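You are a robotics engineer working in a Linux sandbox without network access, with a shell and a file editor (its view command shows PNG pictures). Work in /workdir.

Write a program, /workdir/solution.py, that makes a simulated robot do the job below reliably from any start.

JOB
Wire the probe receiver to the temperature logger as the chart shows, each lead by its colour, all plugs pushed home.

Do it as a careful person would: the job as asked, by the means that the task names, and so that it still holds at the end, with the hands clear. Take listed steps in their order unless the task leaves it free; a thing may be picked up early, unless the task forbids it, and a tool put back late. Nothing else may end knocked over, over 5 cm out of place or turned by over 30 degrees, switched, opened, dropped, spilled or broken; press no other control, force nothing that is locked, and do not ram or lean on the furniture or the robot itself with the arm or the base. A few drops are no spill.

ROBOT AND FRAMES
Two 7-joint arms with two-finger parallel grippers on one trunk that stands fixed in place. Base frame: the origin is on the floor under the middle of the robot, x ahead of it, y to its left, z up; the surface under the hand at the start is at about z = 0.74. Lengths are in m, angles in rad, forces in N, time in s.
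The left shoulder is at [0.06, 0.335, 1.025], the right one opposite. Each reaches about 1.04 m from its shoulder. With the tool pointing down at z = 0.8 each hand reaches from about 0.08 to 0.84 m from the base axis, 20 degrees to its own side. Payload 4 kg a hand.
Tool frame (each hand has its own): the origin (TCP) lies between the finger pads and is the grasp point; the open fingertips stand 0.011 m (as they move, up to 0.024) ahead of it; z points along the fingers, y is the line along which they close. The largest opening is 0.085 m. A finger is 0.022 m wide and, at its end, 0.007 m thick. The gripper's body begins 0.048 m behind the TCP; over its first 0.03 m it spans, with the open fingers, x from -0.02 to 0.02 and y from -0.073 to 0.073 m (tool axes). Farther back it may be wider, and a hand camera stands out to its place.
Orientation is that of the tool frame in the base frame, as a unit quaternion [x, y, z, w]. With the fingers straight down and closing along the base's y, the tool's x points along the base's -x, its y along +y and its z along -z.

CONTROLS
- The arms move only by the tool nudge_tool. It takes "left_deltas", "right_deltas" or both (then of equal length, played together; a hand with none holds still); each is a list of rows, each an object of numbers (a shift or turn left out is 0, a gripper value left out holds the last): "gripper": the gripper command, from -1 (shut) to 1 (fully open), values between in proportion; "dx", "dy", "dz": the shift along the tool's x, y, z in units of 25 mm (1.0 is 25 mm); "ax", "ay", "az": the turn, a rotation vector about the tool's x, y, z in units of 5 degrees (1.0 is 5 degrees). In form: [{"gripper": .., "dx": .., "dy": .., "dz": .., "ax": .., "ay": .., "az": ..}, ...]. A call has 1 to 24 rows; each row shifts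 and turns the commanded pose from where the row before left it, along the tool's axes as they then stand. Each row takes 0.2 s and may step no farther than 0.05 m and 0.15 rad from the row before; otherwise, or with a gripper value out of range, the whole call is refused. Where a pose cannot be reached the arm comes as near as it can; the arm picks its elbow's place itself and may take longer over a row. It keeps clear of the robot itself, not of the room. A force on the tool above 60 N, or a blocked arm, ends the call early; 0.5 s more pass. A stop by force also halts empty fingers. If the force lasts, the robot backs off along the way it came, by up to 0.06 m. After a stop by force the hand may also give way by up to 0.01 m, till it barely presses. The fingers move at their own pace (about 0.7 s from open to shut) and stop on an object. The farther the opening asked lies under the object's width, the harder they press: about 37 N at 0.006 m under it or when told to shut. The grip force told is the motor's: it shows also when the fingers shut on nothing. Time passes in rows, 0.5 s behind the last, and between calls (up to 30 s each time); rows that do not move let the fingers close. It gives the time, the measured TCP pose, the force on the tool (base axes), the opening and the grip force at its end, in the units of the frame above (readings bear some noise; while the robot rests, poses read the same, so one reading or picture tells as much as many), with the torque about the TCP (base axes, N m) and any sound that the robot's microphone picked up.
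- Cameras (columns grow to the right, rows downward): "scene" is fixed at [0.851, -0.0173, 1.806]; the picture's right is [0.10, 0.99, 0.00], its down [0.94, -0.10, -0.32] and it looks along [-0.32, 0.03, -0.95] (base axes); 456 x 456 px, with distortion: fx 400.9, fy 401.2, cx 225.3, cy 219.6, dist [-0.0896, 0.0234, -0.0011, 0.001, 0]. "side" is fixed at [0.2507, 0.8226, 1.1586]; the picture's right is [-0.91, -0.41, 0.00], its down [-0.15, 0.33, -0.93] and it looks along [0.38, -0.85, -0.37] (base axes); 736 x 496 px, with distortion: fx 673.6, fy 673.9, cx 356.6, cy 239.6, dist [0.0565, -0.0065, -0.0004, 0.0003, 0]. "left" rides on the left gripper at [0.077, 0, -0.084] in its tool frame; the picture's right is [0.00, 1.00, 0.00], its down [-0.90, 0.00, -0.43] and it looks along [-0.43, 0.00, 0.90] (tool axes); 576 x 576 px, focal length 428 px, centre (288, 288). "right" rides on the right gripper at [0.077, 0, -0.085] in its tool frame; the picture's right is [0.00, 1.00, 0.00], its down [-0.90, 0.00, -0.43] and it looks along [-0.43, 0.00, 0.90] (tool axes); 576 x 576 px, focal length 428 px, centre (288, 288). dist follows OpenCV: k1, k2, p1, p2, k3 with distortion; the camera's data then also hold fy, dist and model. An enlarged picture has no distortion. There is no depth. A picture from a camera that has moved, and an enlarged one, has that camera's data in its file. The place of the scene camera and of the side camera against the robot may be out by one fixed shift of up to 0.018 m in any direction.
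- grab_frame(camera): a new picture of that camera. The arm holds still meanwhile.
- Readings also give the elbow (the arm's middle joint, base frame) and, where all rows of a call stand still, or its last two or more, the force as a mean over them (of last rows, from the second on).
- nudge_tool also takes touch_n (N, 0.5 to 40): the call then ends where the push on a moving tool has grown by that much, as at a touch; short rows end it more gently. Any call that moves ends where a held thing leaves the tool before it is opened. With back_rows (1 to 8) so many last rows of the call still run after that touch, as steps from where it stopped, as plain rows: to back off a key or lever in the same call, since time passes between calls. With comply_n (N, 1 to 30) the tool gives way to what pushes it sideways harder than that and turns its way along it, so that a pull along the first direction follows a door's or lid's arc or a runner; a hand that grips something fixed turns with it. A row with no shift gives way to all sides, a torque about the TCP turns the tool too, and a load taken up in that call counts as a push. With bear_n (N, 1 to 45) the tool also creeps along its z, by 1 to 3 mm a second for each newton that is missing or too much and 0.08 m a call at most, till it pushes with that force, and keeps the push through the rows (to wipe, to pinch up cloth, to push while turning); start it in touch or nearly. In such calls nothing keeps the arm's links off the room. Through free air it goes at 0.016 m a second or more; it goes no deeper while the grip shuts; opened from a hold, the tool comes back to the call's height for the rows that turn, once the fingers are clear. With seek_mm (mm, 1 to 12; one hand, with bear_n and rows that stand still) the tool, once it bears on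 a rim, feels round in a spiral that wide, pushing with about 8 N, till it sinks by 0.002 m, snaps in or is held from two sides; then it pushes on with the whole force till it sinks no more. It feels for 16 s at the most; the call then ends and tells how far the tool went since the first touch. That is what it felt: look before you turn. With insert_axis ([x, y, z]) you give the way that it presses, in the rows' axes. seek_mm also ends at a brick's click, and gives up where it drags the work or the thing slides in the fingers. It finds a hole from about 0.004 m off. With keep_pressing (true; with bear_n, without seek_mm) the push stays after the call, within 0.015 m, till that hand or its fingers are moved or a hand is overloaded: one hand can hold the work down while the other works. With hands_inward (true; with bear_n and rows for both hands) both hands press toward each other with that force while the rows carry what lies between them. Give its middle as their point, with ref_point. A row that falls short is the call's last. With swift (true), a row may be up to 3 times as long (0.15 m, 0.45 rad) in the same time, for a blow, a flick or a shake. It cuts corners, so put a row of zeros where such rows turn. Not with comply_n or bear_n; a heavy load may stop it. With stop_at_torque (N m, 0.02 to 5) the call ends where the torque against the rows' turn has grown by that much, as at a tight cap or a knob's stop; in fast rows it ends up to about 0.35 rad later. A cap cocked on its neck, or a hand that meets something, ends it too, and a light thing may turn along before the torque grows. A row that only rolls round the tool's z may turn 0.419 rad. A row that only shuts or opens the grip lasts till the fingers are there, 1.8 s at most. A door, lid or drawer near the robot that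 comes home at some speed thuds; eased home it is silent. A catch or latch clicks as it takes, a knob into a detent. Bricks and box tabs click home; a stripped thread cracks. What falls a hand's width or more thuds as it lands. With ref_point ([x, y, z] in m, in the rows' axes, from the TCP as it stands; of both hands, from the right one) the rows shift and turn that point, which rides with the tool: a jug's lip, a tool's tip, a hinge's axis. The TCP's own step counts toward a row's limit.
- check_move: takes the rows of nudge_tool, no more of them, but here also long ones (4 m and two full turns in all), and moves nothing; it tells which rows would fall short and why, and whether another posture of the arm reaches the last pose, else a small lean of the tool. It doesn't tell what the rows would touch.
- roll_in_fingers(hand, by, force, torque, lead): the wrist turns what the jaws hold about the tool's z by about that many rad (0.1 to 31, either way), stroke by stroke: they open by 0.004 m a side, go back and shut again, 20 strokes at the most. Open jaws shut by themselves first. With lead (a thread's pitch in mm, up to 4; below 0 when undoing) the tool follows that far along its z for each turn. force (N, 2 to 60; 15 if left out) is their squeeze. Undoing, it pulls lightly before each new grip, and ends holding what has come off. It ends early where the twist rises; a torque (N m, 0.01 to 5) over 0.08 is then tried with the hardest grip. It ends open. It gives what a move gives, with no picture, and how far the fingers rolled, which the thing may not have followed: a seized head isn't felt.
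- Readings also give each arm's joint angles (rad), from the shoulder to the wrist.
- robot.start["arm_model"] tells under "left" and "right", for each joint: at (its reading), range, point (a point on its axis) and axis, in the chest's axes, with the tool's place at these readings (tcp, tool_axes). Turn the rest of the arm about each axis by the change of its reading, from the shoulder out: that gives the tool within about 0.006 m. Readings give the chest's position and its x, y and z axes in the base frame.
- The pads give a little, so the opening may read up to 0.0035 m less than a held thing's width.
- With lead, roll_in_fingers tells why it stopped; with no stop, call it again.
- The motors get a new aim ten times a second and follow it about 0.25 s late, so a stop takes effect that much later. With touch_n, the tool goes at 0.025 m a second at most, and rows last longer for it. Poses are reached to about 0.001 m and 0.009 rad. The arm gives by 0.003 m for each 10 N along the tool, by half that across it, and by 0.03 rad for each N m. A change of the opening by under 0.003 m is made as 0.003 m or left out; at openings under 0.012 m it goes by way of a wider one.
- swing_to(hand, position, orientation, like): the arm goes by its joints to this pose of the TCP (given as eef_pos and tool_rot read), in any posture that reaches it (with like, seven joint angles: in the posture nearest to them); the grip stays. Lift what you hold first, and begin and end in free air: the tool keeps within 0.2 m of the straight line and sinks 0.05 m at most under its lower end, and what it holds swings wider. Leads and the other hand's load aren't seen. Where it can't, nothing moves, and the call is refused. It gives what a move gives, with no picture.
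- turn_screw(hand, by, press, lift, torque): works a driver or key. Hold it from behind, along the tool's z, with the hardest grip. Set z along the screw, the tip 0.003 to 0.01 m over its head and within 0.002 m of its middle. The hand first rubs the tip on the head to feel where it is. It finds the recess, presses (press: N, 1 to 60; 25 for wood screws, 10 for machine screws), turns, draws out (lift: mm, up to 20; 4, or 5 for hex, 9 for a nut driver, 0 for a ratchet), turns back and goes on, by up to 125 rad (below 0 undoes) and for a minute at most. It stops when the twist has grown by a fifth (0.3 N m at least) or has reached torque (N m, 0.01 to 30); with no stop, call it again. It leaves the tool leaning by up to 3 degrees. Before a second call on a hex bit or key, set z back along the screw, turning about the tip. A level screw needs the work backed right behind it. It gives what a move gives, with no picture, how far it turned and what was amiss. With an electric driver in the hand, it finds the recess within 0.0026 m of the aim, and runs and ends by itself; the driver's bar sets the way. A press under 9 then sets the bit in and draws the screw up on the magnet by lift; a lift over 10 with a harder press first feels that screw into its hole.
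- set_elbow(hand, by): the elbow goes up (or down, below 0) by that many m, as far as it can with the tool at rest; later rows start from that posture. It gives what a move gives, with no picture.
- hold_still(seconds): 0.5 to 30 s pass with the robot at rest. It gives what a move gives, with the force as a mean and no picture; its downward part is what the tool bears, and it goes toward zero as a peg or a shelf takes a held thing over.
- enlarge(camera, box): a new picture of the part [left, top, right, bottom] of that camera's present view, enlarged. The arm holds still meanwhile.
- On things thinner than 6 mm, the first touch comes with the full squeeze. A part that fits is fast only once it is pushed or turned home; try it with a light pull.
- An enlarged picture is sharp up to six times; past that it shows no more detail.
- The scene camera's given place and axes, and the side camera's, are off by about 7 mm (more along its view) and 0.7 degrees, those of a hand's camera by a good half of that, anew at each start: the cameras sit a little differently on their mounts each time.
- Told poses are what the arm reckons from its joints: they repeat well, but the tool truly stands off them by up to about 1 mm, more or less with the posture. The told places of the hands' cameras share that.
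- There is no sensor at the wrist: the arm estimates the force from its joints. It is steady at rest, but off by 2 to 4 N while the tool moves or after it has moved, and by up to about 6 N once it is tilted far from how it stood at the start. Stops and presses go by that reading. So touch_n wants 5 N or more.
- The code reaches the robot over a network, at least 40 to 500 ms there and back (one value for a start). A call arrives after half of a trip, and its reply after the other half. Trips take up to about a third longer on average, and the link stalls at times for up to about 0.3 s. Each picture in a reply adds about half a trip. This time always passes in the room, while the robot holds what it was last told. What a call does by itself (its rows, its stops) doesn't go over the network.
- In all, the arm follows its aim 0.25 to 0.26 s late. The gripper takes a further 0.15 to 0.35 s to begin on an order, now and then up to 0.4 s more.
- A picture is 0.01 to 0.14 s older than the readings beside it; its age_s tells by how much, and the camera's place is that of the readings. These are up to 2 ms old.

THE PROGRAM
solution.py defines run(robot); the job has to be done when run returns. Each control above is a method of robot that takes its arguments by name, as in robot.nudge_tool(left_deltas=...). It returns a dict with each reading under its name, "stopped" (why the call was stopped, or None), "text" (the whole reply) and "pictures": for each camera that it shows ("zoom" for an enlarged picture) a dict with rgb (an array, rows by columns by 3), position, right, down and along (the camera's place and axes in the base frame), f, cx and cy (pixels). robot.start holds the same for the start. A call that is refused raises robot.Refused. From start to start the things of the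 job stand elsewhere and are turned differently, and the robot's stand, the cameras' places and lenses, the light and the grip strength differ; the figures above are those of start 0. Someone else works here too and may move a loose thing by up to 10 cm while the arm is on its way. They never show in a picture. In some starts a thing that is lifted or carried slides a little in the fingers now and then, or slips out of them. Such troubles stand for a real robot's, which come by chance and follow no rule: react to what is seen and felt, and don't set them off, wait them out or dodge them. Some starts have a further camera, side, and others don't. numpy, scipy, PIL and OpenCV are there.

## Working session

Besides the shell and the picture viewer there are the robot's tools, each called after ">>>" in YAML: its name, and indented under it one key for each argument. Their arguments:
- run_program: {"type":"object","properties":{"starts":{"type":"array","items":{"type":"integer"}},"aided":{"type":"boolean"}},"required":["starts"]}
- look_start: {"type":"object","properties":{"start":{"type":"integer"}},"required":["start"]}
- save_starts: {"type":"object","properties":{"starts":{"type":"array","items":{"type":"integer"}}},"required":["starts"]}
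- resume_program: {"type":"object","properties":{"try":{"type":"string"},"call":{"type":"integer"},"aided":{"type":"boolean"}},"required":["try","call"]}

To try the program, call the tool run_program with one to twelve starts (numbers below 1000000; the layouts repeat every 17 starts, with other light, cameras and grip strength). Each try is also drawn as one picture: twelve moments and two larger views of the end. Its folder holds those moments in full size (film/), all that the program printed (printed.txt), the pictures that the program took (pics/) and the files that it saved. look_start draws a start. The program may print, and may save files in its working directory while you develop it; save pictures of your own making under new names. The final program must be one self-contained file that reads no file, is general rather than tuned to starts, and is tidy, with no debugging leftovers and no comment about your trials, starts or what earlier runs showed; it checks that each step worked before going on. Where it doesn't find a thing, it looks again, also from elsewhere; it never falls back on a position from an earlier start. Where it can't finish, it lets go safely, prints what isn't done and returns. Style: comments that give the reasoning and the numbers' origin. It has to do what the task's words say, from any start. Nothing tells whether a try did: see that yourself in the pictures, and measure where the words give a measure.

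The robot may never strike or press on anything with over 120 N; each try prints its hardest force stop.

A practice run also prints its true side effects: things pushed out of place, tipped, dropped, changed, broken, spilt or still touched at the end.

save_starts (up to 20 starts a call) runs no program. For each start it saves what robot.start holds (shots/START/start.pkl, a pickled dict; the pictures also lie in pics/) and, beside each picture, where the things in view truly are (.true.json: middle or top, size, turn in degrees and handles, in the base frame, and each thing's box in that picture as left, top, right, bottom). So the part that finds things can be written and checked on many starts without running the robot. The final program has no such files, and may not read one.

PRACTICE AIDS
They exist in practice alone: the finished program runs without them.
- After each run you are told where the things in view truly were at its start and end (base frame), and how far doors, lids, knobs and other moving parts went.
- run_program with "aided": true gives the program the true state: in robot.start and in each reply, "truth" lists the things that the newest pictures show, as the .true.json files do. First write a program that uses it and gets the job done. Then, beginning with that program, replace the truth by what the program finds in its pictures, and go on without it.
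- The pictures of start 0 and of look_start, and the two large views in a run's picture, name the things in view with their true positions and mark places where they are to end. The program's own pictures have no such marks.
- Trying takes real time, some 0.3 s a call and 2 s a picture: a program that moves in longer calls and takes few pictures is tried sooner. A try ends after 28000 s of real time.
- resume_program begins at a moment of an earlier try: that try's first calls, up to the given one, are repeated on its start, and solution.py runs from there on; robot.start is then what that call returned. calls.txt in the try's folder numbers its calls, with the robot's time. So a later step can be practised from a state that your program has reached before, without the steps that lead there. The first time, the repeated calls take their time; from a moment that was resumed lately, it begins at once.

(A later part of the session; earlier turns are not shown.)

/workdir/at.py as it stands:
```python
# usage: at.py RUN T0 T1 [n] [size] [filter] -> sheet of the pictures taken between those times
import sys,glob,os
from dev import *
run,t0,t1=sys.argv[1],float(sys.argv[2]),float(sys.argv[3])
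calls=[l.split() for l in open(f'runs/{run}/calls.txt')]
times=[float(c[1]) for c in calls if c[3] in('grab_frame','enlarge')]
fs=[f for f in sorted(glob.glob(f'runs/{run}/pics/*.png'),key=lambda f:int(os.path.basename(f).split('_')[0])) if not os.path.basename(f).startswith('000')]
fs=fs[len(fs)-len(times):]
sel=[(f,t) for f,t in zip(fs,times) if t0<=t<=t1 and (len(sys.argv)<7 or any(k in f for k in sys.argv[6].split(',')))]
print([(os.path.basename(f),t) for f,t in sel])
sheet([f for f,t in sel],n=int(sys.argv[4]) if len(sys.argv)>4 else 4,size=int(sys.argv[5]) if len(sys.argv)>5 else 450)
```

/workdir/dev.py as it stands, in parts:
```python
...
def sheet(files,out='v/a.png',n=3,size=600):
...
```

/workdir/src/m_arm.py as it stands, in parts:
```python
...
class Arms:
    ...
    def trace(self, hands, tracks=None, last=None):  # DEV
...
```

```bash
cd /workdir && awk '/FAULT 48[01]/{p=1} p{print; n++} n>48{exit}' runs/026_start106/trace.txt | cut -c1-330
```

```text
FAULT 481.3 ['lane1', 'right'] right
   t 482.5 right [0.6005 0.0666 0.8569]  F [-1.1, -1.0, -2.6] w 0.0299 q [ 0.7   0.81 -0.21  1.52  1.12  0.65  1.49]
   t 485.0 right [0.6005 0.0666 0.8569]  F [-1.2, -1.0, -2.6] w 0.0 q [ 0.7   0.81 -0.21  1.52  1.12  0.65  1.49]
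TROUBLE 485.0 set_in injected slip
   pic 74
   pic 75
   t 486.4 left [0.7226 0.1099 0.9677]  F [-1.9, 0.6, -0.5] w 0.014 q [-0.02  0.98 -0.14  0.78 -0.62  1.36 -1.52]
   t 486.4 right [0.6005 0.0666 0.8568]  F [-1.2, -1.0, -2.7] w 0.0 q [ 0.7   0.81 -0.21  1.52  1.12  0.65  1.49]
   t 487.9 right [0.6005 0.0666 0.8569]  F [-1.2, -1.1, -2.7] w 0.0349 q [ 0.7   0.81 -0.21  1.52  1.12  0.65  1.49]
   t 491.9 right [ 0.4901 -0.1998  0.9801] [0.1 0.2 0.1] F [-0.1, -0.4, 0.0] w 0.0349 q [ 0.05  0.35 -0.44  1.7   0.33  1.03  2.06]
   t 495.7 left [0.6443 0.1107 1.1866] [ 0.3 -1.7  0.2] F [-2.6, 0.1, -2.3] w 0.014 q [-0.02  0.72 -0.14  0.61 -0.62  1.7  -1.81]
STATE 495.7 ['left']
STEP 495.7 take_hanging ('right',)
   t 497.3 left [0.6304 0.1013 1.1862] [145.7 108.   -0.4] F [-1.8, 0.7, 0.5] w 0.014 q [ 0.06  0.93 -0.16  0.12 -0.6   2.04 -1.81]
   NOTE 497.3 ['left hand out of reach, approached as far as the arm can: row 3 (row 3: joint 6 at its end (1 is at the shoulder); short by 0.008 m and 0.105 rad)']
TROUBLE 497.3 take_hanging a pose is out of reach
   pic 76
   pic 77
   t 498.7 left [0.6304 0.1013 1.1866]  F [-1.7, 0.9, 0.4] w 0.014 q [ 0.06  0.93 -0.16  0.12 -0.6   2.04 -1.81]
   t 499.5 right [ 0.49   -0.1996  0.9801]  F [-0.9, -0.7, 0.4] w 0.0349 q [ 0.05  0.35 -0.44  1.7   0.34  1.03  2.06]
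   t 501.3 right [ 0.4897 -0.1997  1.02  ] [-0.3  0.3  0.5] F [-0.5, -1.2, 0.3] w 0.0349 q [ 0.04  0.32 -0.46  1.62  0.3   1.15  2.1 ]
STATE 501.3 ['left']
STEP 501.3 lay_down ('left',)
   t 502.2 left [0.6305 0.1013 1.1865] [145.8 -73.1   0. ] F [-2.3, 0.6, 0.0] w 0.014 q [ 0.06  0.93 -0.16  0.12 -0.6   2.05 -1.81]
   NOTE 502.2 ['left hand out of reach, approached as far as the arm can: row 1 (row 1: joint 6 at its end (1 is at the shoulder); short by 0.006 m and 0.105 rad)']
TROUBLE 502.2 lay_down a pose is out of reach
   pic 78
   pic 79
   t 503.6 left [0.6294 0.1015 1.1868]  F [-1.1, 0.8, 0.0] w 0.014 q [ 0.06  0.92 -0.15  0.15 -0.6   2.03 -1.8 ]
   t 504.4 right [ 0.4897 -0.2     1.0202]  F [-0.8, -1.4, 0.0] w 0.0349 q [ 0.04  0.31 -0.46  1.62  0.3   1.15  2.1 ]
   t 506.3 right [ 0.4904 -0.1996  1.0593] [ 0.4  0.4 -0.3] F [-0.8, -0.7, 0.0] w 0.0349 q [ 0.04  0.29 -0.47  1.52  0.29  1.27  2.13]
STATE 506.3 ['left']
STEP 506.3 lay_down ('left',)
   t 507.1 left [0.6285 0.1008 1.1864] [143.9 -73.6  -0.1] F [-1.7, 1.4, 0.5] w 0.014 q [ 0.06  0.93 -0.15  0.12 -0.6   2.05 -1.8 ]
   NOTE 507.1 ['left hand out of reach, approached as far as the arm can: row 1 (row 1: joint 6 at its end (1 is at the shoulder); short by 0.006 m and 0.105 rad)']
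TROUBLE 507.1 lay_down a pose is out of reach
   pic 80
   pic 81
   t 508.5 left [0.6287 0.1009 1.1863]  F [-1.8, 1.4, 0.6] w 0.014 q [ 0.06  0.93 -0.15  0.12 -0.6   2.05 -1.8 ]
   t 509.3 right [ 0.4902 -0.2001  1.0591]  F [-0.7, -1.0, 0.1] w 0.0349 q [ 0.03  0.29 -0.47  1.52  0.28  1.27  2.13]
   t 511.3 right [ 0.4897 -0.2004  1.0987] [-0.3 -0.4  0.2] F [-0.8, -1.3, 0.5] w 0.0349 q [ 0.03  0.27 -0.48  1.42  0.26  1.38  2.16]
   t 512.2 left [0.6284 0.1016 1.1856] [144.  -72.9  -0.6] F [-1.7, -0.1, -1.0] w 0.014 q [ 0.07  0.95 -0.16  0.09 -0.6   2.07 -1.81]
   NOTE 512.2 ['left hand out of reach, approached as far as the arm can: row 1 (row 1: joint 6 at its end (1 is at the shoulder); short by 0.006 m and 0.105 rad)']
TROUBLE 512.2 lay_down a pose is out of reach
   pic 82
   pic 83
   t 514.2 left [0.6284 0.1018 1.1861]  F [-1.6, -0.1, -0.7] w 0.0349 q [ 0.07  0.95 -0.16  0.09 -0.6   2.07 -1.81]
   NOTE 514.2 ['heard: thud, thud']
   t 515.0 left [0.6279 0.1026 1.1868] [ 137.9 -137.4  -31.2] F [-0.5, -0.8, -0.5] w 0.0349 q [ 0.06  0.94 -0.16  0.1  -0.6   2.07 -1.81]
```

```bash
cd /workdir && python at.py 026_start106 480 540 4 420 scene
```

```text
[('306_scene.png', 485.5), ('311_scene.png', 495.8), ('315_scene.png', 497.8), ('322_scene.png', 502.7), ('329_scene.png', 507.6), ('336_scene.png', 512.7), ('350_scene.png', 538.9)]
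```

```bash
cd /workdir && for s in "15 690 740" "12 410 460" "7 350 400" "2 1270 1300" "2 1370 1420" "106 100 132" "1 1555 1605"; do set -- $s; echo "## $1"; awk -v a=$2 -v b=$3 '/^   t /{t=$2} /^(GUESS|HANG|HELD|TROUBLE|CLOSE)/{if(t>=a&&t<=b)print t, $0}' runs/026_start$1/trace.txt | cut -c1-200; done; cat dev.py
```

```text
## 15
712.2 GUESS blue [0.4064 0.0178 0.8165] [ 0.3945 -0.5634 -0.7259] tilt 43.5 roll 51 score 0.89 ('TRUE', array([2.5, 0.1, 0.3]), -126.0, 43)
714.2 HANG blue [0.4041 0.0178 0.8167] [ 0.3938 -0.5517 -0.7352] tilt 42.7 roll 54 score 0.90 ('TRUE', array([0.3, 0.1, 0.5]), -126.0, 43)
714.2 TROUBLE 714.2 take_hanging the plug does not hang free
733.4 GUESS blue [0.4065 0.0183 0.8155] [ 0.3852 -0.5677 -0.7276] tilt 43.3 roll 50 score 0.90 ('TRUE', array([ 2.6, -0.4, -0.6]), -127.0, 43)
735.4 HANG blue [0.4048 0.0181 0.8163] [ 0.3903 -0.5555 -0.7342] tilt 42.8 roll 66 score 0.90 ('TRUE', array([ 1. , -0.6,  0. ]), -127.0, 43)
735.4 TROUBLE 735.4 take_hanging the plug does not hang free
## 12
436.3 TROUBLE 436.3 take_hanging the hanging plug is not to be seen
455.7 TROUBLE 455.7 take_hanging the hanging plug is not to be seen
## 7
371.1 GUESS yellow [0.4305 0.0054 0.8256] [ 0.3861 -0.6606 -0.6438] tilt 49.9 roll 30 score 0.86 None
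373.6 HANG yellow [0.4249 0.0048 0.8251] [ 0.357  -0.6658 -0.6552] tilt 49.1 roll 30 score 0.87 None
373.6 TROUBLE 373.6 take_hanging the plug does not hang free
394.4 GUESS yellow [0.4264 0.0031 0.8263] [ 0.3709 -0.667  -0.6462] tilt 49.7 roll 30 score 0.88 None
396.8 HANG yellow [0.4292 0.0039 0.825 ] [ 0.3604 -0.6761 -0.6426] tilt 50.0 roll 29 score 0.91 None
396.8 TROUBLE 396.8 take_hanging the plug does not hang free
## 2
1293.3 TROUBLE 1293.3 take_hanging the hanging plug is not to be seen
## 2
1393.5 GUESS white [0.414  0.05   0.8382] [-0.6362 -0.0731 -0.7681] tilt 39.8 roll 8 score 0.89 ('TRUE', array([-0.9, -1.2, -1.1]), 8.0, 40)
1396.4 HANG white [0.4135 0.0499 0.838 ] [-0.636  -0.0758 -0.7679] tilt 39.8 roll 8 score 0.89 ('TRUE', array([-0.4, -1.3, -0.3]), 8.0, 40)
1396.4 TROUBLE 1396.4 take_hanging the plug does not hang free
1416.5 GUESS white [0.4148 0.0425 0.8311] [-0.6707  0.1245 -0.7312] tilt 43.0 roll 12 score 0.61 ('TRUE', array([ 0.8, -8.2, -7.1]), 8.0, 39)
1419.4 HANG white [0.4131 0.0498 0.8371] [-0.6284 -0.0796 -0.7738] tilt 39.3 roll 9 score 0.86 ('TRUE', array([-0.8, -0.5, -0.2]), 8.0, 39)
1419.4 TROUBLE 1419.4 take_hanging the plug does not hang free
## 106
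101.1 TROUBLE 101.1 take_hanging injected slip
126.9 GUESS green [0.4793 0.0115 0.8052] [ 0.3835 -0.4774 -0.7906] tilt 37.8 roll 29 score 0.94 None
129.4 HANG green [0.479  0.011  0.8056] [ 0.3831 -0.4752 -0.7921] tilt 37.6 roll 29 score 0.95 None
129.4 TROUBLE 129.4 take_hanging the plug does not hang free
## 1
1560.5 HELD right in tool [ 2.1  0.3 21.9] tip [20.2  0.3 43.3] angle 40.3 clear 6.7 score 0.79 width 0.014 True
1577.3 GUESS blue [0.4227 0.0265 0.8074] [-0.6114  0.0323 -0.7907] tilt 37.8 roll 34 score 0.98 ('TRUE', array([ 0.8, -2.4, -2. ]), -132.0, 37)
1579.7 HANG blue [0.4218 0.0272 0.8076] [-0.6056  0.0202 -0.7955] tilt 37.3 roll 48 score 0.97 ('TRUE', array([ 0. , -1.7, -1.7]), -131.0, 38)
1579.7 TROUBLE 1579.7 take_hanging the plug does not hang free
1599.8 GUESS blue [0.4227 0.0265 0.8062] [-0.6131  0.0361 -0.7892] tilt 37.9 roll 34 score 0.98 ('TRUE', array([ 0.8, -2.3, -2.2]), -131.0, 38)
1602.3 HANG blue [0.4219 0.0279 0.8067] [-0.6064  0.0186 -0.795 ] tilt 37.3 roll 35 score 0.97 ('TRUE', array([ 0.1, -1. , -1.7]), -131.0, 38)
1602.3 TROUBLE 1602.3 take_hanging the plug does not hang free
import json,cv2,numpy as np,pickle,glob
def load(path):
    d=json.load(open(path.replace('.png','.json')))
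    d={k:(np.array(v,float) if isinstance(v,list) else v) for k,v in d.items()}
    d['rgb']=cv2.imread(path)[:,:,::-1].copy()
    return d
def ray(p,u,v):
    d=p['right']*(u-p['cx'])/p['f']+p['down']*(v-p['cy'])/p['f']+p['along']
    return d/np.linalg.norm(d)
def tri(obs):
    A=np.zeros((3,3));b=np.zeros(3)
    for p,u,v in obs:
        d=ray(p,u,v);M=np.eye(3)-np.outer(d,d);A+=M;b+=M@p['position']
    return np.linalg.solve(A,b)
def onz(p,u,v,z):
    d=ray(p,u,v);return p['position']+d*(z-p['position'][2])/d[2]
def sheet(files,out='v/a.png',n=3,size=600):
    ims=[]
    for f in files:
        im=cv2.imread(f) if isinstance(f,str) else f
        h,w=im.shape[:2];s=size/max(h,w)
        im=cv2.resize(im,None,fx=s,fy=s,interpolation=cv2.INTER_AREA if s<1 else cv2.INTER_CUBIC)
        c=np.zeros((size,size,3),np.uint8);c[:im.shape[0],:im.shape[1]]=im[:size,:size]
        if isinstance(f,str): cv2.putText(c,f.split('/')[-1][:-4],(5,18),0,0.55,(0,255,255),1,cv2.LINE_AA)
        ims.append(c)
    while len(ims)%n: ims.append(ims[0]*0)
    cv2.imwrite(out,np.vstack([np.hstack(ims[i:i+n]) for i in range(0,len(ims),n)]))
def srcs(*names):
    import os
    return ''.join(open('src/'+f).read() for f in sorted(os.listdir('src')) if f[0] in names)
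def overlay(view,plug,outline,half=0.04,size=400):
    c=view.project(plug.centre);r=half*view.K[0,0]/np.linalg.norm(plug.centre-view.position);s=size/2/r
    M=np.array([[s,0,size/2-s*c[0]],[0,s,size/2-s*c[1]]])
    im=cv2.warpAffine(np.ascontiguousarray(view.rgb[:,:,::-1]),M,(size,size),flags=cv2.INTER_CUBIC).clip(0,255)
    im=(255*(im/255)**0.7).astype(np.uint8)
    P,N,part=outline(plug.axes.T@(view.position-plug.centre))
    for p,k in zip(view.project(plug.centre+P@plug.axes.T),part):
        q=M@np.r_[p,1];cv2.circle(im,tuple((q*16).astype(int)),20,dict(side=(0,255,0),end=(255,255,0),tip=(0,0,255),boot=(0,255,255),pin=(255,0,255))[k],-1,cv2.LINE_AA,4)
    cv2.putText(im,'%.2f'%plug.score,(4,16),0,0.5,(0,255,255),1,cv2.LINE_AA)
    return im
def cams(run,Camera):
    import re
    t=open(f'runs/{run}/trace.txt').read();m=eval(re.search(r'MOUNT (.*)',t).group(1));C={}
    for h,x in zip(('left','right'),m):
        C[h]=Camera(load(f'runs/{run}/pics/000_{h}.png'));C[h].mount=np.array(x)
    return C
```

```bash
cd /workdir && ls runs | cut -d_ -f1 | uniq -c | tail -8; python - <<'P'
import re,glob,numpy as np
for pre in ('023','024','025','026'):
    T=[];TW=[]
    for f in glob.glob(f'runs/{pre}_*/trace.txt'):
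        t=open(f).read()
        T+=[float(x) for x in re.findall(r'^HANG .*? tilt ([\d.]+)',t,re.M)]
        TW+=[float(x) for x in re.findall(r'toward (\S+)',t)]
    if T: print(pre,len(T),np.percentile(T,[10,50,75,90,97,100]).round(0), np.sort(T)[-8:], TW and np.percentile(TW,[0,5,50,95,100]).round(0))
P
W=200 ./fs.sh $(ls runs | grep ^025) | grep -E "^##|\("
```

```text
      1 019
      1 020
      2 021
      6 022
      4 023
      6 024
     12 025
      8 026
023 20 [ 8.  9. 12. 21. 25. 26.] [ 9.7 11.6 12.4 12.5 16.  20.9 25.3 25.5] [-9. -8.  4. 10. 11.]
024 48 [ 8.  9. 13. 20. 24. 27.] [18.8 20.  20.3 20.5 21.6 24.1 24.7 27.1] [-18. -15.  -2.  15.  19.]
025 104 [ 8.  9. 10. 19. 25. 57.] [21.3 21.4 22.6 24.3 25.3 27.6 34.6 56.9] [-24. -16.  -2.  11.  19.]
026 85 [ 9. 18. 33. 40. 47. 50.] [42.1 42.1 42.7 42.8 46.8 46.9 49.1 50. ] [-31. -23.  -3.  14.  34.]
## 025_start0 818.5 | All leads are wired as the chart shows. 
## 025_start10 1012.9 | All leads are wired as the chart shows. 
## 025_start103 988.5 | All leads are wired as the chart shows. 
## 025_start105 899.7 | All leads are wired as the chart shows. 
## 025_start11 919.2 | All leads are wired as the chart shows. 
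## 025_start13 1019.3 | All leads are wired as the chart shows. 
 yellow@151 P(stop@167)Ptpts
 white@306 Pt(unseen@355)t(notfree@376)lPts
 blue@503 Pts(slid@570)pts
## 025_start14 841.4 | All leads are wired as the chart shows. 
## 025_start16 922.5 | All leads are wired as the chart shows. 
## 025_start4 986.0 | All leads are wired as the chart shows. 
(survey:the sightings of the sockets d@47)
 orange@669 Pts(hole@754)pts
## 025_start6 829.0 | All leads are wired as the chart shows. 
## 025_start8 883.3 | All leads are wired as the chart shows. 
 red@710 Pts(slid@775)pts
## 025_start9 1019.7 | All leads are wired as the chart shows. 
 white@268 Pt(unseen@319)ts
```

```bash
cd /workdir && python - <<'P'
import glob,os
from dev import *
def pics(run,t0,t1,filt=None):
    calls=[l.split() for l in open(f'runs/{run}/calls.txt')]
    times=[float(c[1]) for c in calls if c[3] in('grab_frame','enlarge')]
    fs=[f for f in sorted(glob.glob(f'runs/{run}/pics/*.png'),key=lambda f:int(os.path.basename(f).split('_')[0])) if not os.path.basename(f).startswith('000')]
    fs=fs[len(fs)-len(times):]
    return [f for f,t in zip(fs,times) if t0<=t<=t1 and (not filt or any(k in f for k in filt))]
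fs=pics('026_start12',430,438)+pics('026_start12',512,520)+pics('026_start2',1287,1295)
print(fs)
sheet(fs,n=4,size=380)
P
```

```text
['runs/026_start12/pics/282_zoom.png', 'runs/026_start12/pics/283_left.png', 'runs/026_start12/pics/284_right.png', 'runs/026_start12/pics/285_scene.png', 'runs/026_start12/pics/326_zoom.png', 'runs/026_start12/pics/327_left.png', 'runs/026_start12/pics/328_right.png', 'runs/026_start12/pics/329_scene.png', 'runs/026_start2/pics/777_zoom.png', 'runs/026_start2/pics/778_left.png', 'runs/026_start2/pics/779_right.png', 'runs/026_start2/pics/780_scene.png']
```

View /workdir/v/a.png

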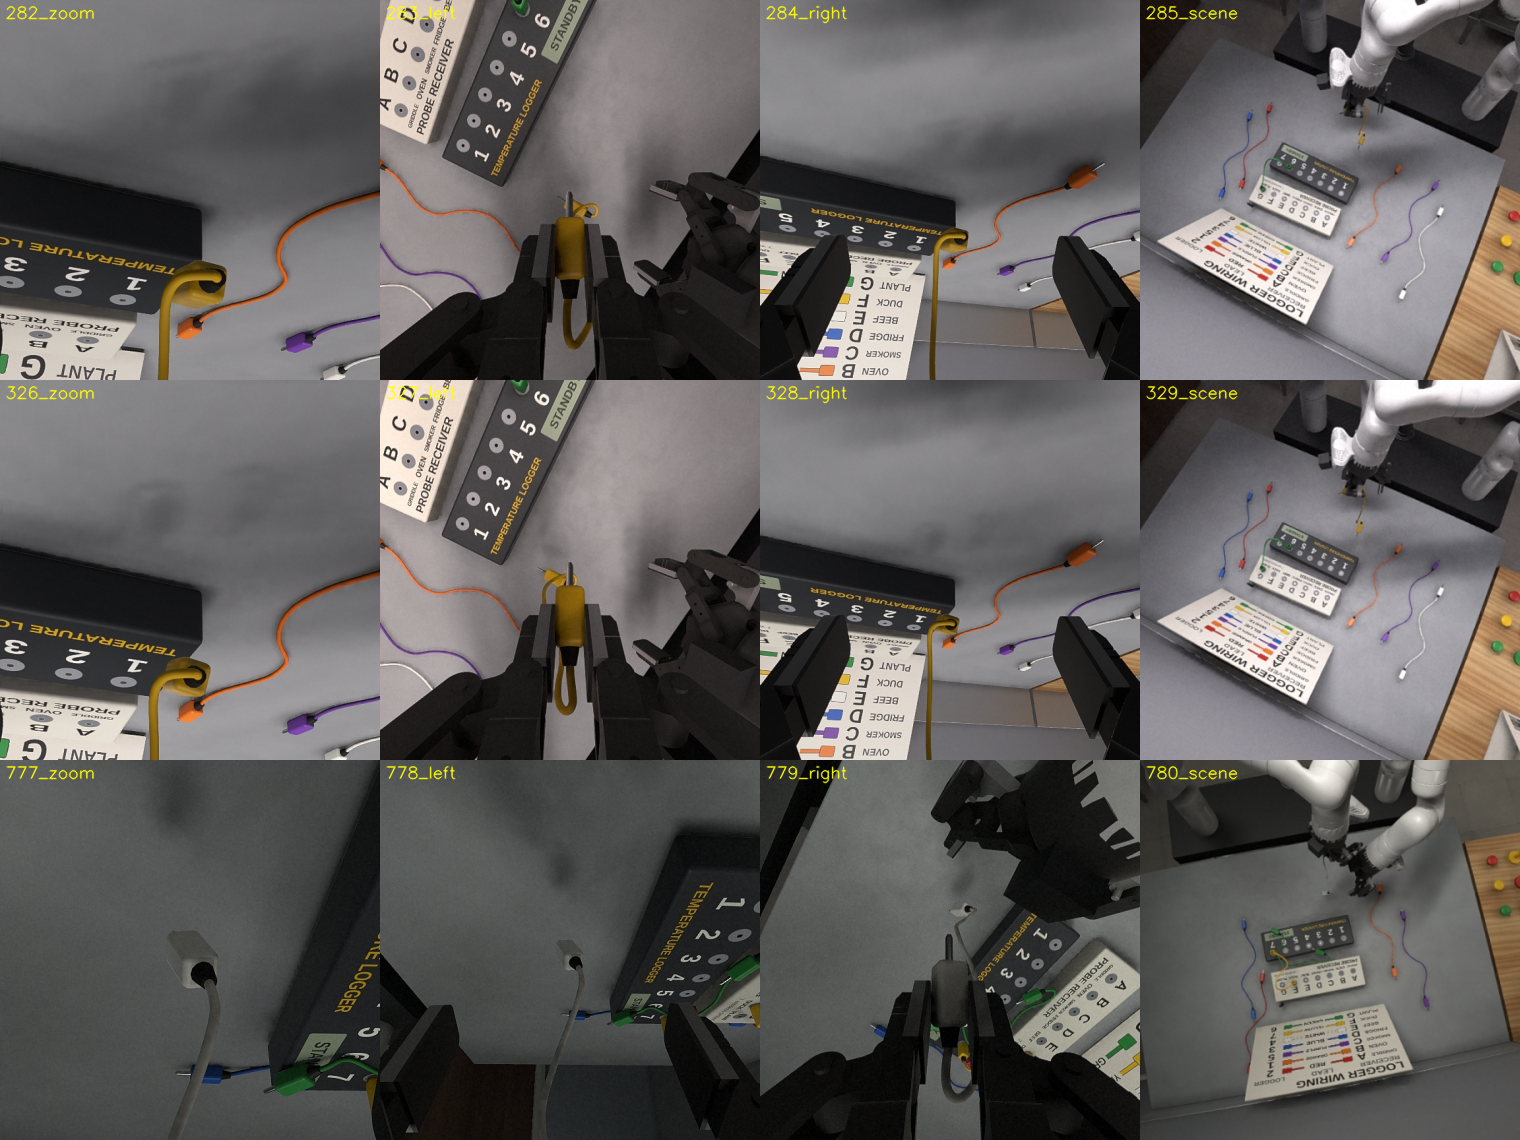

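```bash
cd /workdir && cat >> dev.py <<'P'
def pics(run,t0,t1,filt=None):
    import os
    calls=[l.split() for l in open(f'runs/{run}/calls.txt')]
    times=[float(c[1]) for c in calls if c[3] in('grab_frame','enlarge')]
    fs=[f for f in sorted(glob.glob(f'runs/{run}/pics/*.png'),key=lambda f:int(os.path.basename(f).split('_')[0])) if not os.path.basename(f).startswith('000')]
    fs=fs[len(fs)-len(times):]
    return [f for f,t in zip(fs,times) if t0<=t<=t1 and (not filt or any(k in f for k in filt))]
P
python - <<'P'
from dev import *
a=pics('026_start15',1396,1464); b=pics('026_start2',1436,1456)
print(a,b)
sheet([a[2],a[4],a[-4],b[0],b[2],b[-4]],n=3,size=520)
P
awk -v a=1375 -v b=1520 '/^   t /{t=$2} /^(LYING|HELD|TROUBLE|CLOSE)/{if(t>=a&&t<=b)print t, $0}' runs/026_start15/trace.txt | cut -c1-200|head -20;awk -v a=1420 -v b=1480 '/^   t /{t=$2} /^(LYING|HELD|TROUBLE|CLOSE)/{if(t>=a&&t<=b)print t, $0}' runs/026_start2/trace.txt | cut -c1-200|head -20
```

```text
['runs/026_start15/pics/886_left.png', 'runs/026_start15/pics/887_right.png', 'runs/026_start15/pics/888_scene.png', 'runs/026_start15/pics/895_left.png', 'runs/026_start15/pics/896_right.png', 'runs/026_start15/pics/898_left.png', 'runs/026_start15/pics/901_left.png', 'runs/026_start15/pics/904_right.png', 'runs/026_start15/pics/907_left.png', 'runs/026_start15/pics/910_right.png', 'runs/026_start15/pics/913_left.png', 'runs/026_start15/pics/916_right.png', 'runs/026_start15/pics/919_zoom.png', 'runs/026_start15/pics/920_left.png', 'runs/026_start15/pics/921_right.png', 'runs/026_start15/pics/922_scene.png'] ['runs/026_start2/pics/857_scene.png', 'runs/026_start2/pics/859_left.png', 'runs/026_start2/pics/860_right.png', 'runs/026_start2/pics/862_zoom.png', 'runs/026_start2/pics/863_left.png', 'runs/026_start2/pics/864_right.png',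 'runs/026_start2/pics/865_scene.png']
1379.8 LYING 0.37 right cross room 0.058 red [ 0.6217 -0.2952  0.747 ] [-0.9993 -0.0322 -0.0204] tilt 88.8 roll 22 score 0.96 ('TRUE', array([-1.3, -1.3, -0.1]), -88.0, 90)
1384.7 CLOSE red [ 0.6218 -0.2952  0.7468] [-0.9996 -0.0269 -0.0068] tilt 89.6 roll 49 score 0.90 ('TRUE', array([-1.2, -1.3, -0.2]), -88.0, 90)
1398.9 TROUBLE 1398.9 take_hanging injected slip
1462.9 CLOSE red [0.5092 0.7141 0.7514] [-0.007   0.939  -0.3439] tilt 69.9 roll 4 score 0.21 ('TRUE', array([-294.8,  951.9,    0.3]), 159.0, 74)
1462.9 TROUBLE 1462.9 pick the plug is no longer there
1514.3 CLOSE red [0.5414 0.7149 0.7513] [-0.063   0.9395 -0.3366] tilt 70.3 roll 5 score 0.19 ('TRUE', array([-262.8,  952.7,    0.3]), 159.0, 74)
1514.3 TROUBLE 1514.3 pick the plug is no longer there
1445.2 LYING 0.00 right along room 0.049 white [0.4026 0.1293 0.747 ] [ 0.3436  0.938  -0.0452] tilt 87.4 roll 6 score 0.97 ('TRUE', array([-3.4, -1.9, -4.2]), -99.0, 67)
1445.2 LYING 0.30 left cross room 0.056 white [0.4026 0.1293 0.747 ] [ 0.3436  0.938  -0.0452] tilt 87.4 roll 6 score 0.97 ('TRUE', array([-3.4, -1.9, -4.2]), -99.0, 67)
1453.8 CLOSE white [0.4059 0.1311 0.7473] [0.3355 0.9394 0.071 ] tilt 94.1 roll 64 score 0.39 ('TRUE', array([-0.1, -0.1, -3.5]), -99.0, 67)
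1453.8 TROUBLE 1453.8 pick the plug is no longer there
1469.5 LYING 0.25 right along room 0.050 white [0.4026 0.1293 0.7469] [ 0.328   0.9422 -0.0686] tilt 86.1 roll 87 score 0.95 ('TRUE', array([-3.5, -1.8, -4.3]), -99.0, 67)
1469.5 LYING 0.55 left cross room 0.056 white [0.4026 0.1293 0.7469] [ 0.328   0.9422 -0.0686] tilt 86.1 roll 87 score 0.95 ('TRUE', array([-3.5, -1.8, -4.3]), -99.0, 67)
1477.4 CLOSE white [0.4063 0.1315 0.7473] [0.3255 0.9422 0.08  ] tilt 94.6 roll 58 score 0.40 ('TRUE', array([ 0.3,  0.3, -3.5]), -99.0, 67)
1477.4 TROUBLE 1477.4 pick the plug is no longer there
```

View /workdir/v/a.png

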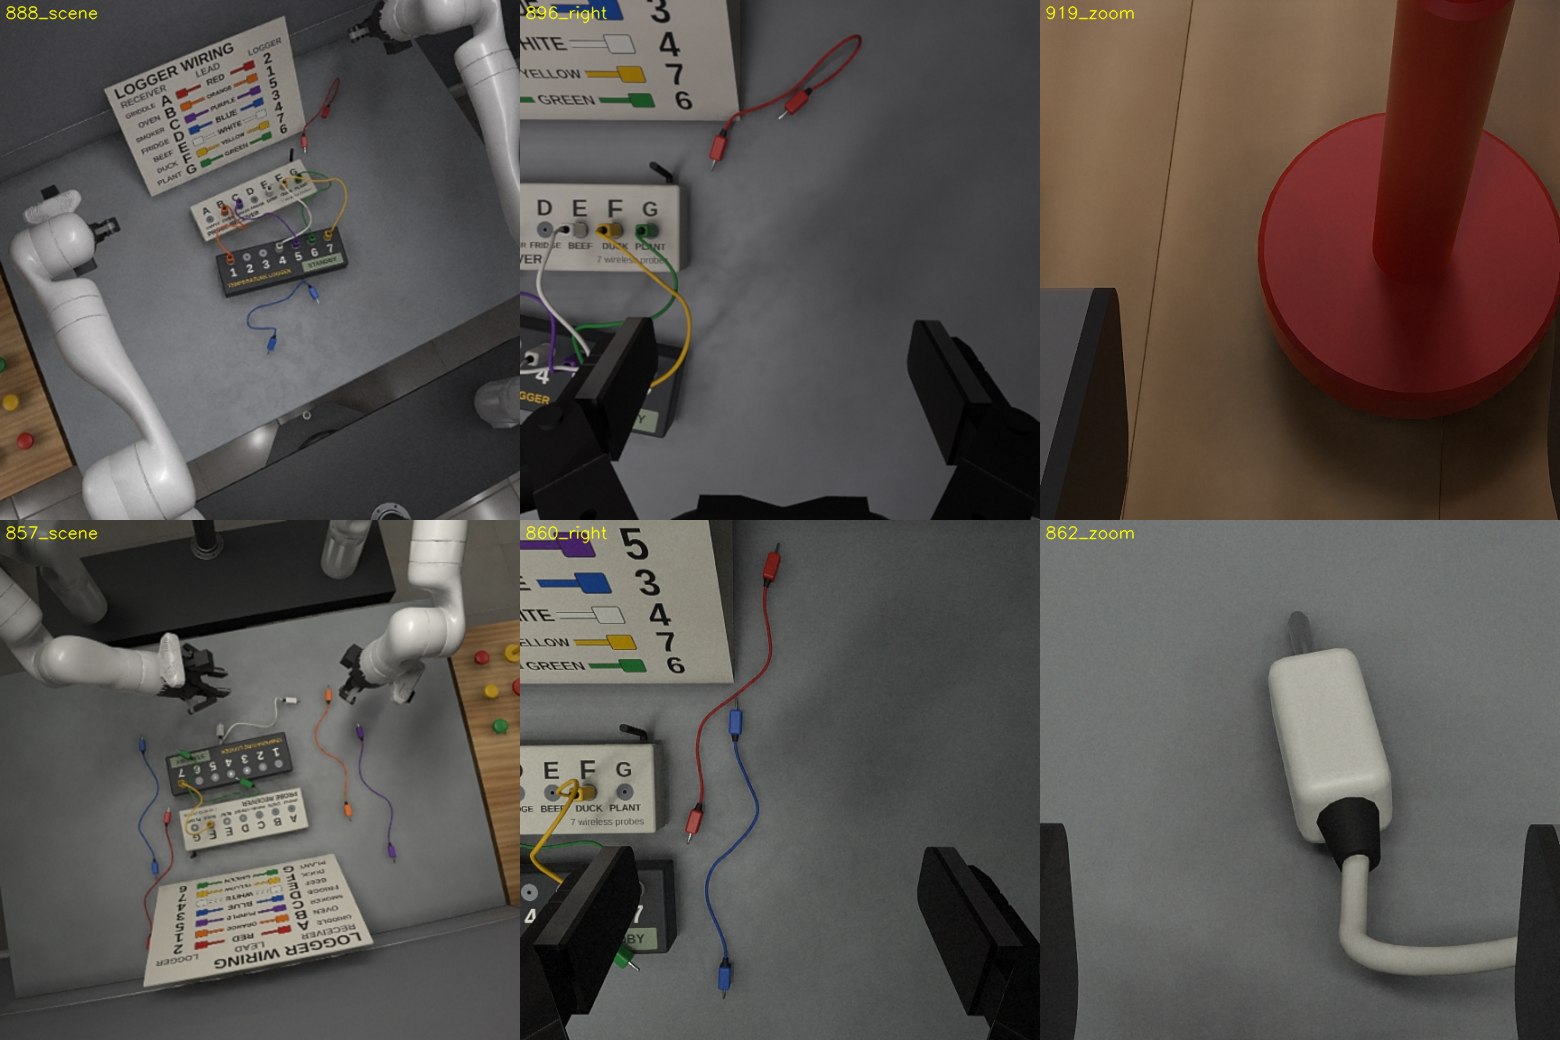

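```bash
cd /workdir && awk -v a=396 -v b=460 '/^   t /{t=$2} {if(t>=a&&t<=b)print}' runs/026_start7/trace.txt | grep -v pic | cut -c1-250|head -32; awk -v a=1495 -v b=1530 '/^   t /{t=$2} {if(t>=a&&t<=b)print}' runs/026_start1/trace.txt | grep -v pic | cut -c1-250|head -20; cat t19.py | head -40
```

```text
   t 396.8 right [0.3444 0.0224 0.9191] [-0.1  0.3 -0.5] F [-1.8, 1.0, 0.3] w 0.0848 q [ 0.88  0.52 -0.52  1.88  0.96  1.07  0.96]
HANG yellow [0.4292 0.0039 0.825 ] [ 0.3604 -0.6761 -0.6426] tilt 50.0 roll 29 score 0.91 None
TROUBLE 396.8 take_hanging the plug does not hang free
   t 398.9 left [0.4478 0.0518 1.1058]  F [0.3, 0.0, -0.4] w 0.014 q [ 0.62  0.4  -0.01  1.16  0.    1.59 -1.32]
   t 400.3 right [0.3445 0.0222 0.9196]  F [-2.9, 0.7, -0.1] w 0.0349 q [ 0.88  0.52 -0.52  1.88  0.96  1.07  0.96]
   t 404.6 right [ 0.4394 -0.2009  0.941 ] [-0.6 -0.9  1. ] F [-1.5, 1.0, -1.4] w 0.0349 q [ 0.01  0.31 -0.53  1.92  0.39  0.88  1.93]
STATE 404.6 ['left']
STEP 404.6 lay_down ('left',)
   t 409.0 left [0.4103 0.1679 1.1067] [ 0.3 -0.   0.9] F [0.6, -1.5, -0.2] w 0.014 q [ 0.19  0.22 -0.36  1.44  0.13  1.53  1.01]
   t 409.9 left [0.4102 0.1678 1.1051] [ 0.2 -0.1 -0.2] F [1.6, -1.4, 0.3] w 0.014 q [ 0.19  0.22 -0.36  1.44  0.13  1.53  1.01]
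   t 414.9 left [ 0.4082 -0.0547  0.7928] [-1.8 18.6 16.5] F [-1.0, 0.6, -0.8] w 0.014 q [ 0.68  0.84 -0.31  1.5   0.34  0.91  0.45]
   NOTE 414.9 ['left hand out of reach, approached as far as the arm can: row 22 (row 22: the arm would meet the other arm; short by 0.006 m and 0.0 rad)']
   t 415.8 left [ 0.4083 -0.0546  0.7932] [-1.7 25.4 23.5] F [-1.1, 0.5, -0.8] w 0.014 q [ 0.68  0.84 -0.31  1.5   0.34  0.91  0.45]
   NOTE 415.8 ['left hand out of reach, approached as far as the arm can: row 1 (row 1: the arm would meet the other arm; short by 0.017 m and 0.0 rad)']
TROUBLE 415.8 lay_down a pose is out of reach
   t 417.4 left [ 0.4083 -0.0546  0.7932]  F [-1.0, 0.4, -0.8] w 0.014 q [ 0.68  0.84 -0.31  1.5   0.34  0.91  0.45]
   t 418.3 right [ 0.4391 -0.2006  0.941 ]  F [-1.0, 1.5, -1.3] w 0.0349 q [ 0.01  0.31 -0.53  1.92  0.39  0.88  1.93]
   t 419.1 right [ 0.4391 -0.2006  0.941 ] [ -0.9  -0.6 -39.4] F [-0.9, 1.5, -1.4] w 0.0349 q [ 0.01  0.31 -0.53  1.92  0.39  0.88  1.93]
   NOTE 419.1 ['right hand out of reach, approached as far as the arm can: row 1 (row 1: the arm would meet the other arm; short by 0.02 m and 0.0 rad)']
STATE 419.1 ['left']
STEP 419.1 lay_down ('left',)
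   t 424.0 left [0.5202 0.1986 1.1664] [ 0.2 -1.4  1.1] F [-0.2, 0.0, -2.0] w 0.014 q [ 0.07  0.45 -0.41  0.92  0.18  1.8   1.18]
   t 426.5 left [0.4098 0.1671 1.165 ] [-0.2 -0.8 -0.3] F [-0.6, 1.0, 0.5] w 0.014 q [ 0.15  0.23 -0.45  1.25  0.16  1.73  0.99]
   t 427.8 left [0.41   0.168  1.1051] [-0.   0.1 -0.2] F [-1.0, 0.9, -0.4] w 0.014 q [ 0.13  0.22 -0.45  1.44  0.16  1.54  0.99]
   t 432.9 left [ 0.4093 -0.0573  0.7934] [-0.7 16.  17.1] F [0.0, -0.7, -0.5] w 0.014 q [ 0.64  0.86 -0.38  1.49  0.41  0.93  0.4 ]
   NOTE 432.9 ['left hand out of reach, approached as far as the arm can: row 22 (row 22: the arm would meet the other arm; short by 0.005 m and 0.0 rad)']
   t 433.7 left [ 0.4095 -0.0572  0.7939] [-0.5 22.8 24.2] F [0.0, -0.7, -0.8] w 0.014 q [ 0.64  0.85 -0.39  1.49  0.41  0.93  0.4 ]
   NOTE 433.7 ['left hand out of reach, approached as far as the arm can: row 1 (row 1: the arm would meet the other arm; short by 0.016 m and 0.0 rad)']
TROUBLE 433.7 lay_down a pose is out of reach
   t 435.3 left [ 0.4094 -0.0572  0.7939]  F [0.0, -0.7, -0.7] w 0.014 q [ 0.64  0.85 -0.39  1.49  0.41  0.93  0.4 ]
   t 436.2 right [ 0.4391 -0.2006  0.941 ]  F [-1.9, 2.2, -0.8] w 0.0349 q [ 0.01  0.31 -0.53  1.92  0.39  0.88  1.93]
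   t 437.1 right [ 0.4389 -0.2005  0.9421] [ -1.1  -0.5 -38.3] F [-1.3, 2.5, -2.0] w 0.0349 q [ 0.01  0.31 -0.53  1.92  0.39  0.88  1.93]
   t 1495.6 left [0.6609 0.0239 0.964 ] [ 0.2  0.5 -0.6] F [-1.5, 3.2, -2.0] w 0.014 q [ 0.29  0.86  0.26  1.04 -0.92  1.32 -1.4 ]
   t 1495.6 right [0.5528 0.0055 0.8533] [-0.4  0.  -0.8] F [-1.3, 0.2, -1.2] w 0.018 q [ 0.81  0.68 -0.03  1.84  1.34  0.49  1.16]
FAULT 1495.6 ['lane1', 'left'] left
   t 1496.8 left [0.6603 0.0232 0.9641]  F [-1.5, 3.0, -1.3] w 0.0295 q [ 0.29  0.86  0.26  1.04 -0.92  1.32 -1.4 ]
   NOTE 1496.8 ['heard: thud']
   t 1499.4 left [0.6603 0.0232 0.9641]  F [-1.5, 3.1, -1.2] w 0.0 q [ 0.29  0.86  0.26  1.04 -0.92  1.32 -1.4 ]
TROUBLE 1499.4 set_in injected slip
   t 1501.1 left [0.6603 0.0232 0.9641]  F [-1.5, 3.1, -1.3] w 0.0 q [ 0.29  0.86  0.26  1.04 -0.92  1.32 -1.4 ]
   t 1501.1 right [0.5526 0.0052 0.8541]  F [-1.0, -0.1, -1.1] w 0.0176 q [ 0.81  0.68 -0.03  1.84  1.34  0.49  1.16]
   t 1502.6 left [0.6603 0.0232 0.9641]  F [-1.5, 3.1, -1.2] w 0.0347 q [ 0.29  0.86  0.26  1.04 -0.92  1.32 -1.4 ]
   t 1506.3 left [0.4403 0.2402 0.9952] [0.3 0.2 0.3] F [-1.8, 1.8, 1.5] w 0.0347 q [ 0.36  0.32  0.33  1.67 -0.24  1.29 -0.79]
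   t 1511.8 right [0.5542 0.0069 1.2115] [1.5 1.9 1.2] F [-0.5, 0.5, -1.1] w 0.0176 q [ 0.58  0.36 -0.39  1.13  0.67  1.28  2.18]
   t 1512.9 right [0.5524 0.0052 1.2391] [-0.3  0.2 -0.9] F [0.6, -0.2, -1.2] w 0.0176 q [ 0.6   0.36 -0.39  1.03  0.66  1.36  2.23]
STATE 1512.9 ['right']
STEP 1512.9 take_hanging ('left',)
   t 1516.0 right [0.4547 0.0251 1.2239] [ 78.  -17.5  11.8] F [-0.9, -0.3, -0.9] w 0.0176 q [1.01 0.64 0.45 0.42 0.03 2.05 1.84]
   NOTE 1516.0 ['right hand out of reach, approached as far as the arm can: row 7 (row 7: joint 6 at its end (1 is at the shoulder); short by 0.004 m and 0.035 rad)']
TROUBLE 1516.0 take_hanging a pose is out of reach
   t 1517.6 right [0.4549 0.0249 1.224 ]  F [-1.0, -0.3, -0.7] w 0.0176 q [1.01 0.64 0.45 0.42 0.03 2.05 1.84]
   t 1518.5 left [0.4405 0.2401 0.9953]  F [-1.1, 1.9, 1.5] w 0.0347 q [ 0.36  0.32  0.33  1.67 -0.24  1.29 -0.8 ]
from t16 import *
for run in sys.argv[1:]:
    C={h:Camera(load(f'runs/{run}/pics/000_{h}.png')) for h in HANDS}
    P=pics(run)[:9]; rings=[]; views=[]
    for f in P:
        v=View(load(f),C['left' if 'left' in f else 'right']); views.append(v)
        rings+=find_rings(v,(0.45,-0.32),(0.82,0.34),0.781)
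        if len(views)==1: rows={b:whole_row([r for r in rings if r.box==b]) for b in ('receiver','logger')}
    rows=adjust(rings,rows,list(C.values()))
    o=[]
    for k,v in enumerate(views):
        for b,row in rows.items():
            g=[row.nearest(v.at_height(r.pixel,row.centre[2]))[1] for r in rings if r.box==b and r.view is v]
            if len(g)>4: o.append((round(1000*np.percentile(g,30),1),k,b[0],len(g),round(1000*min(g),1)))
    print(run,sorted(o)[::-1][:3])
```

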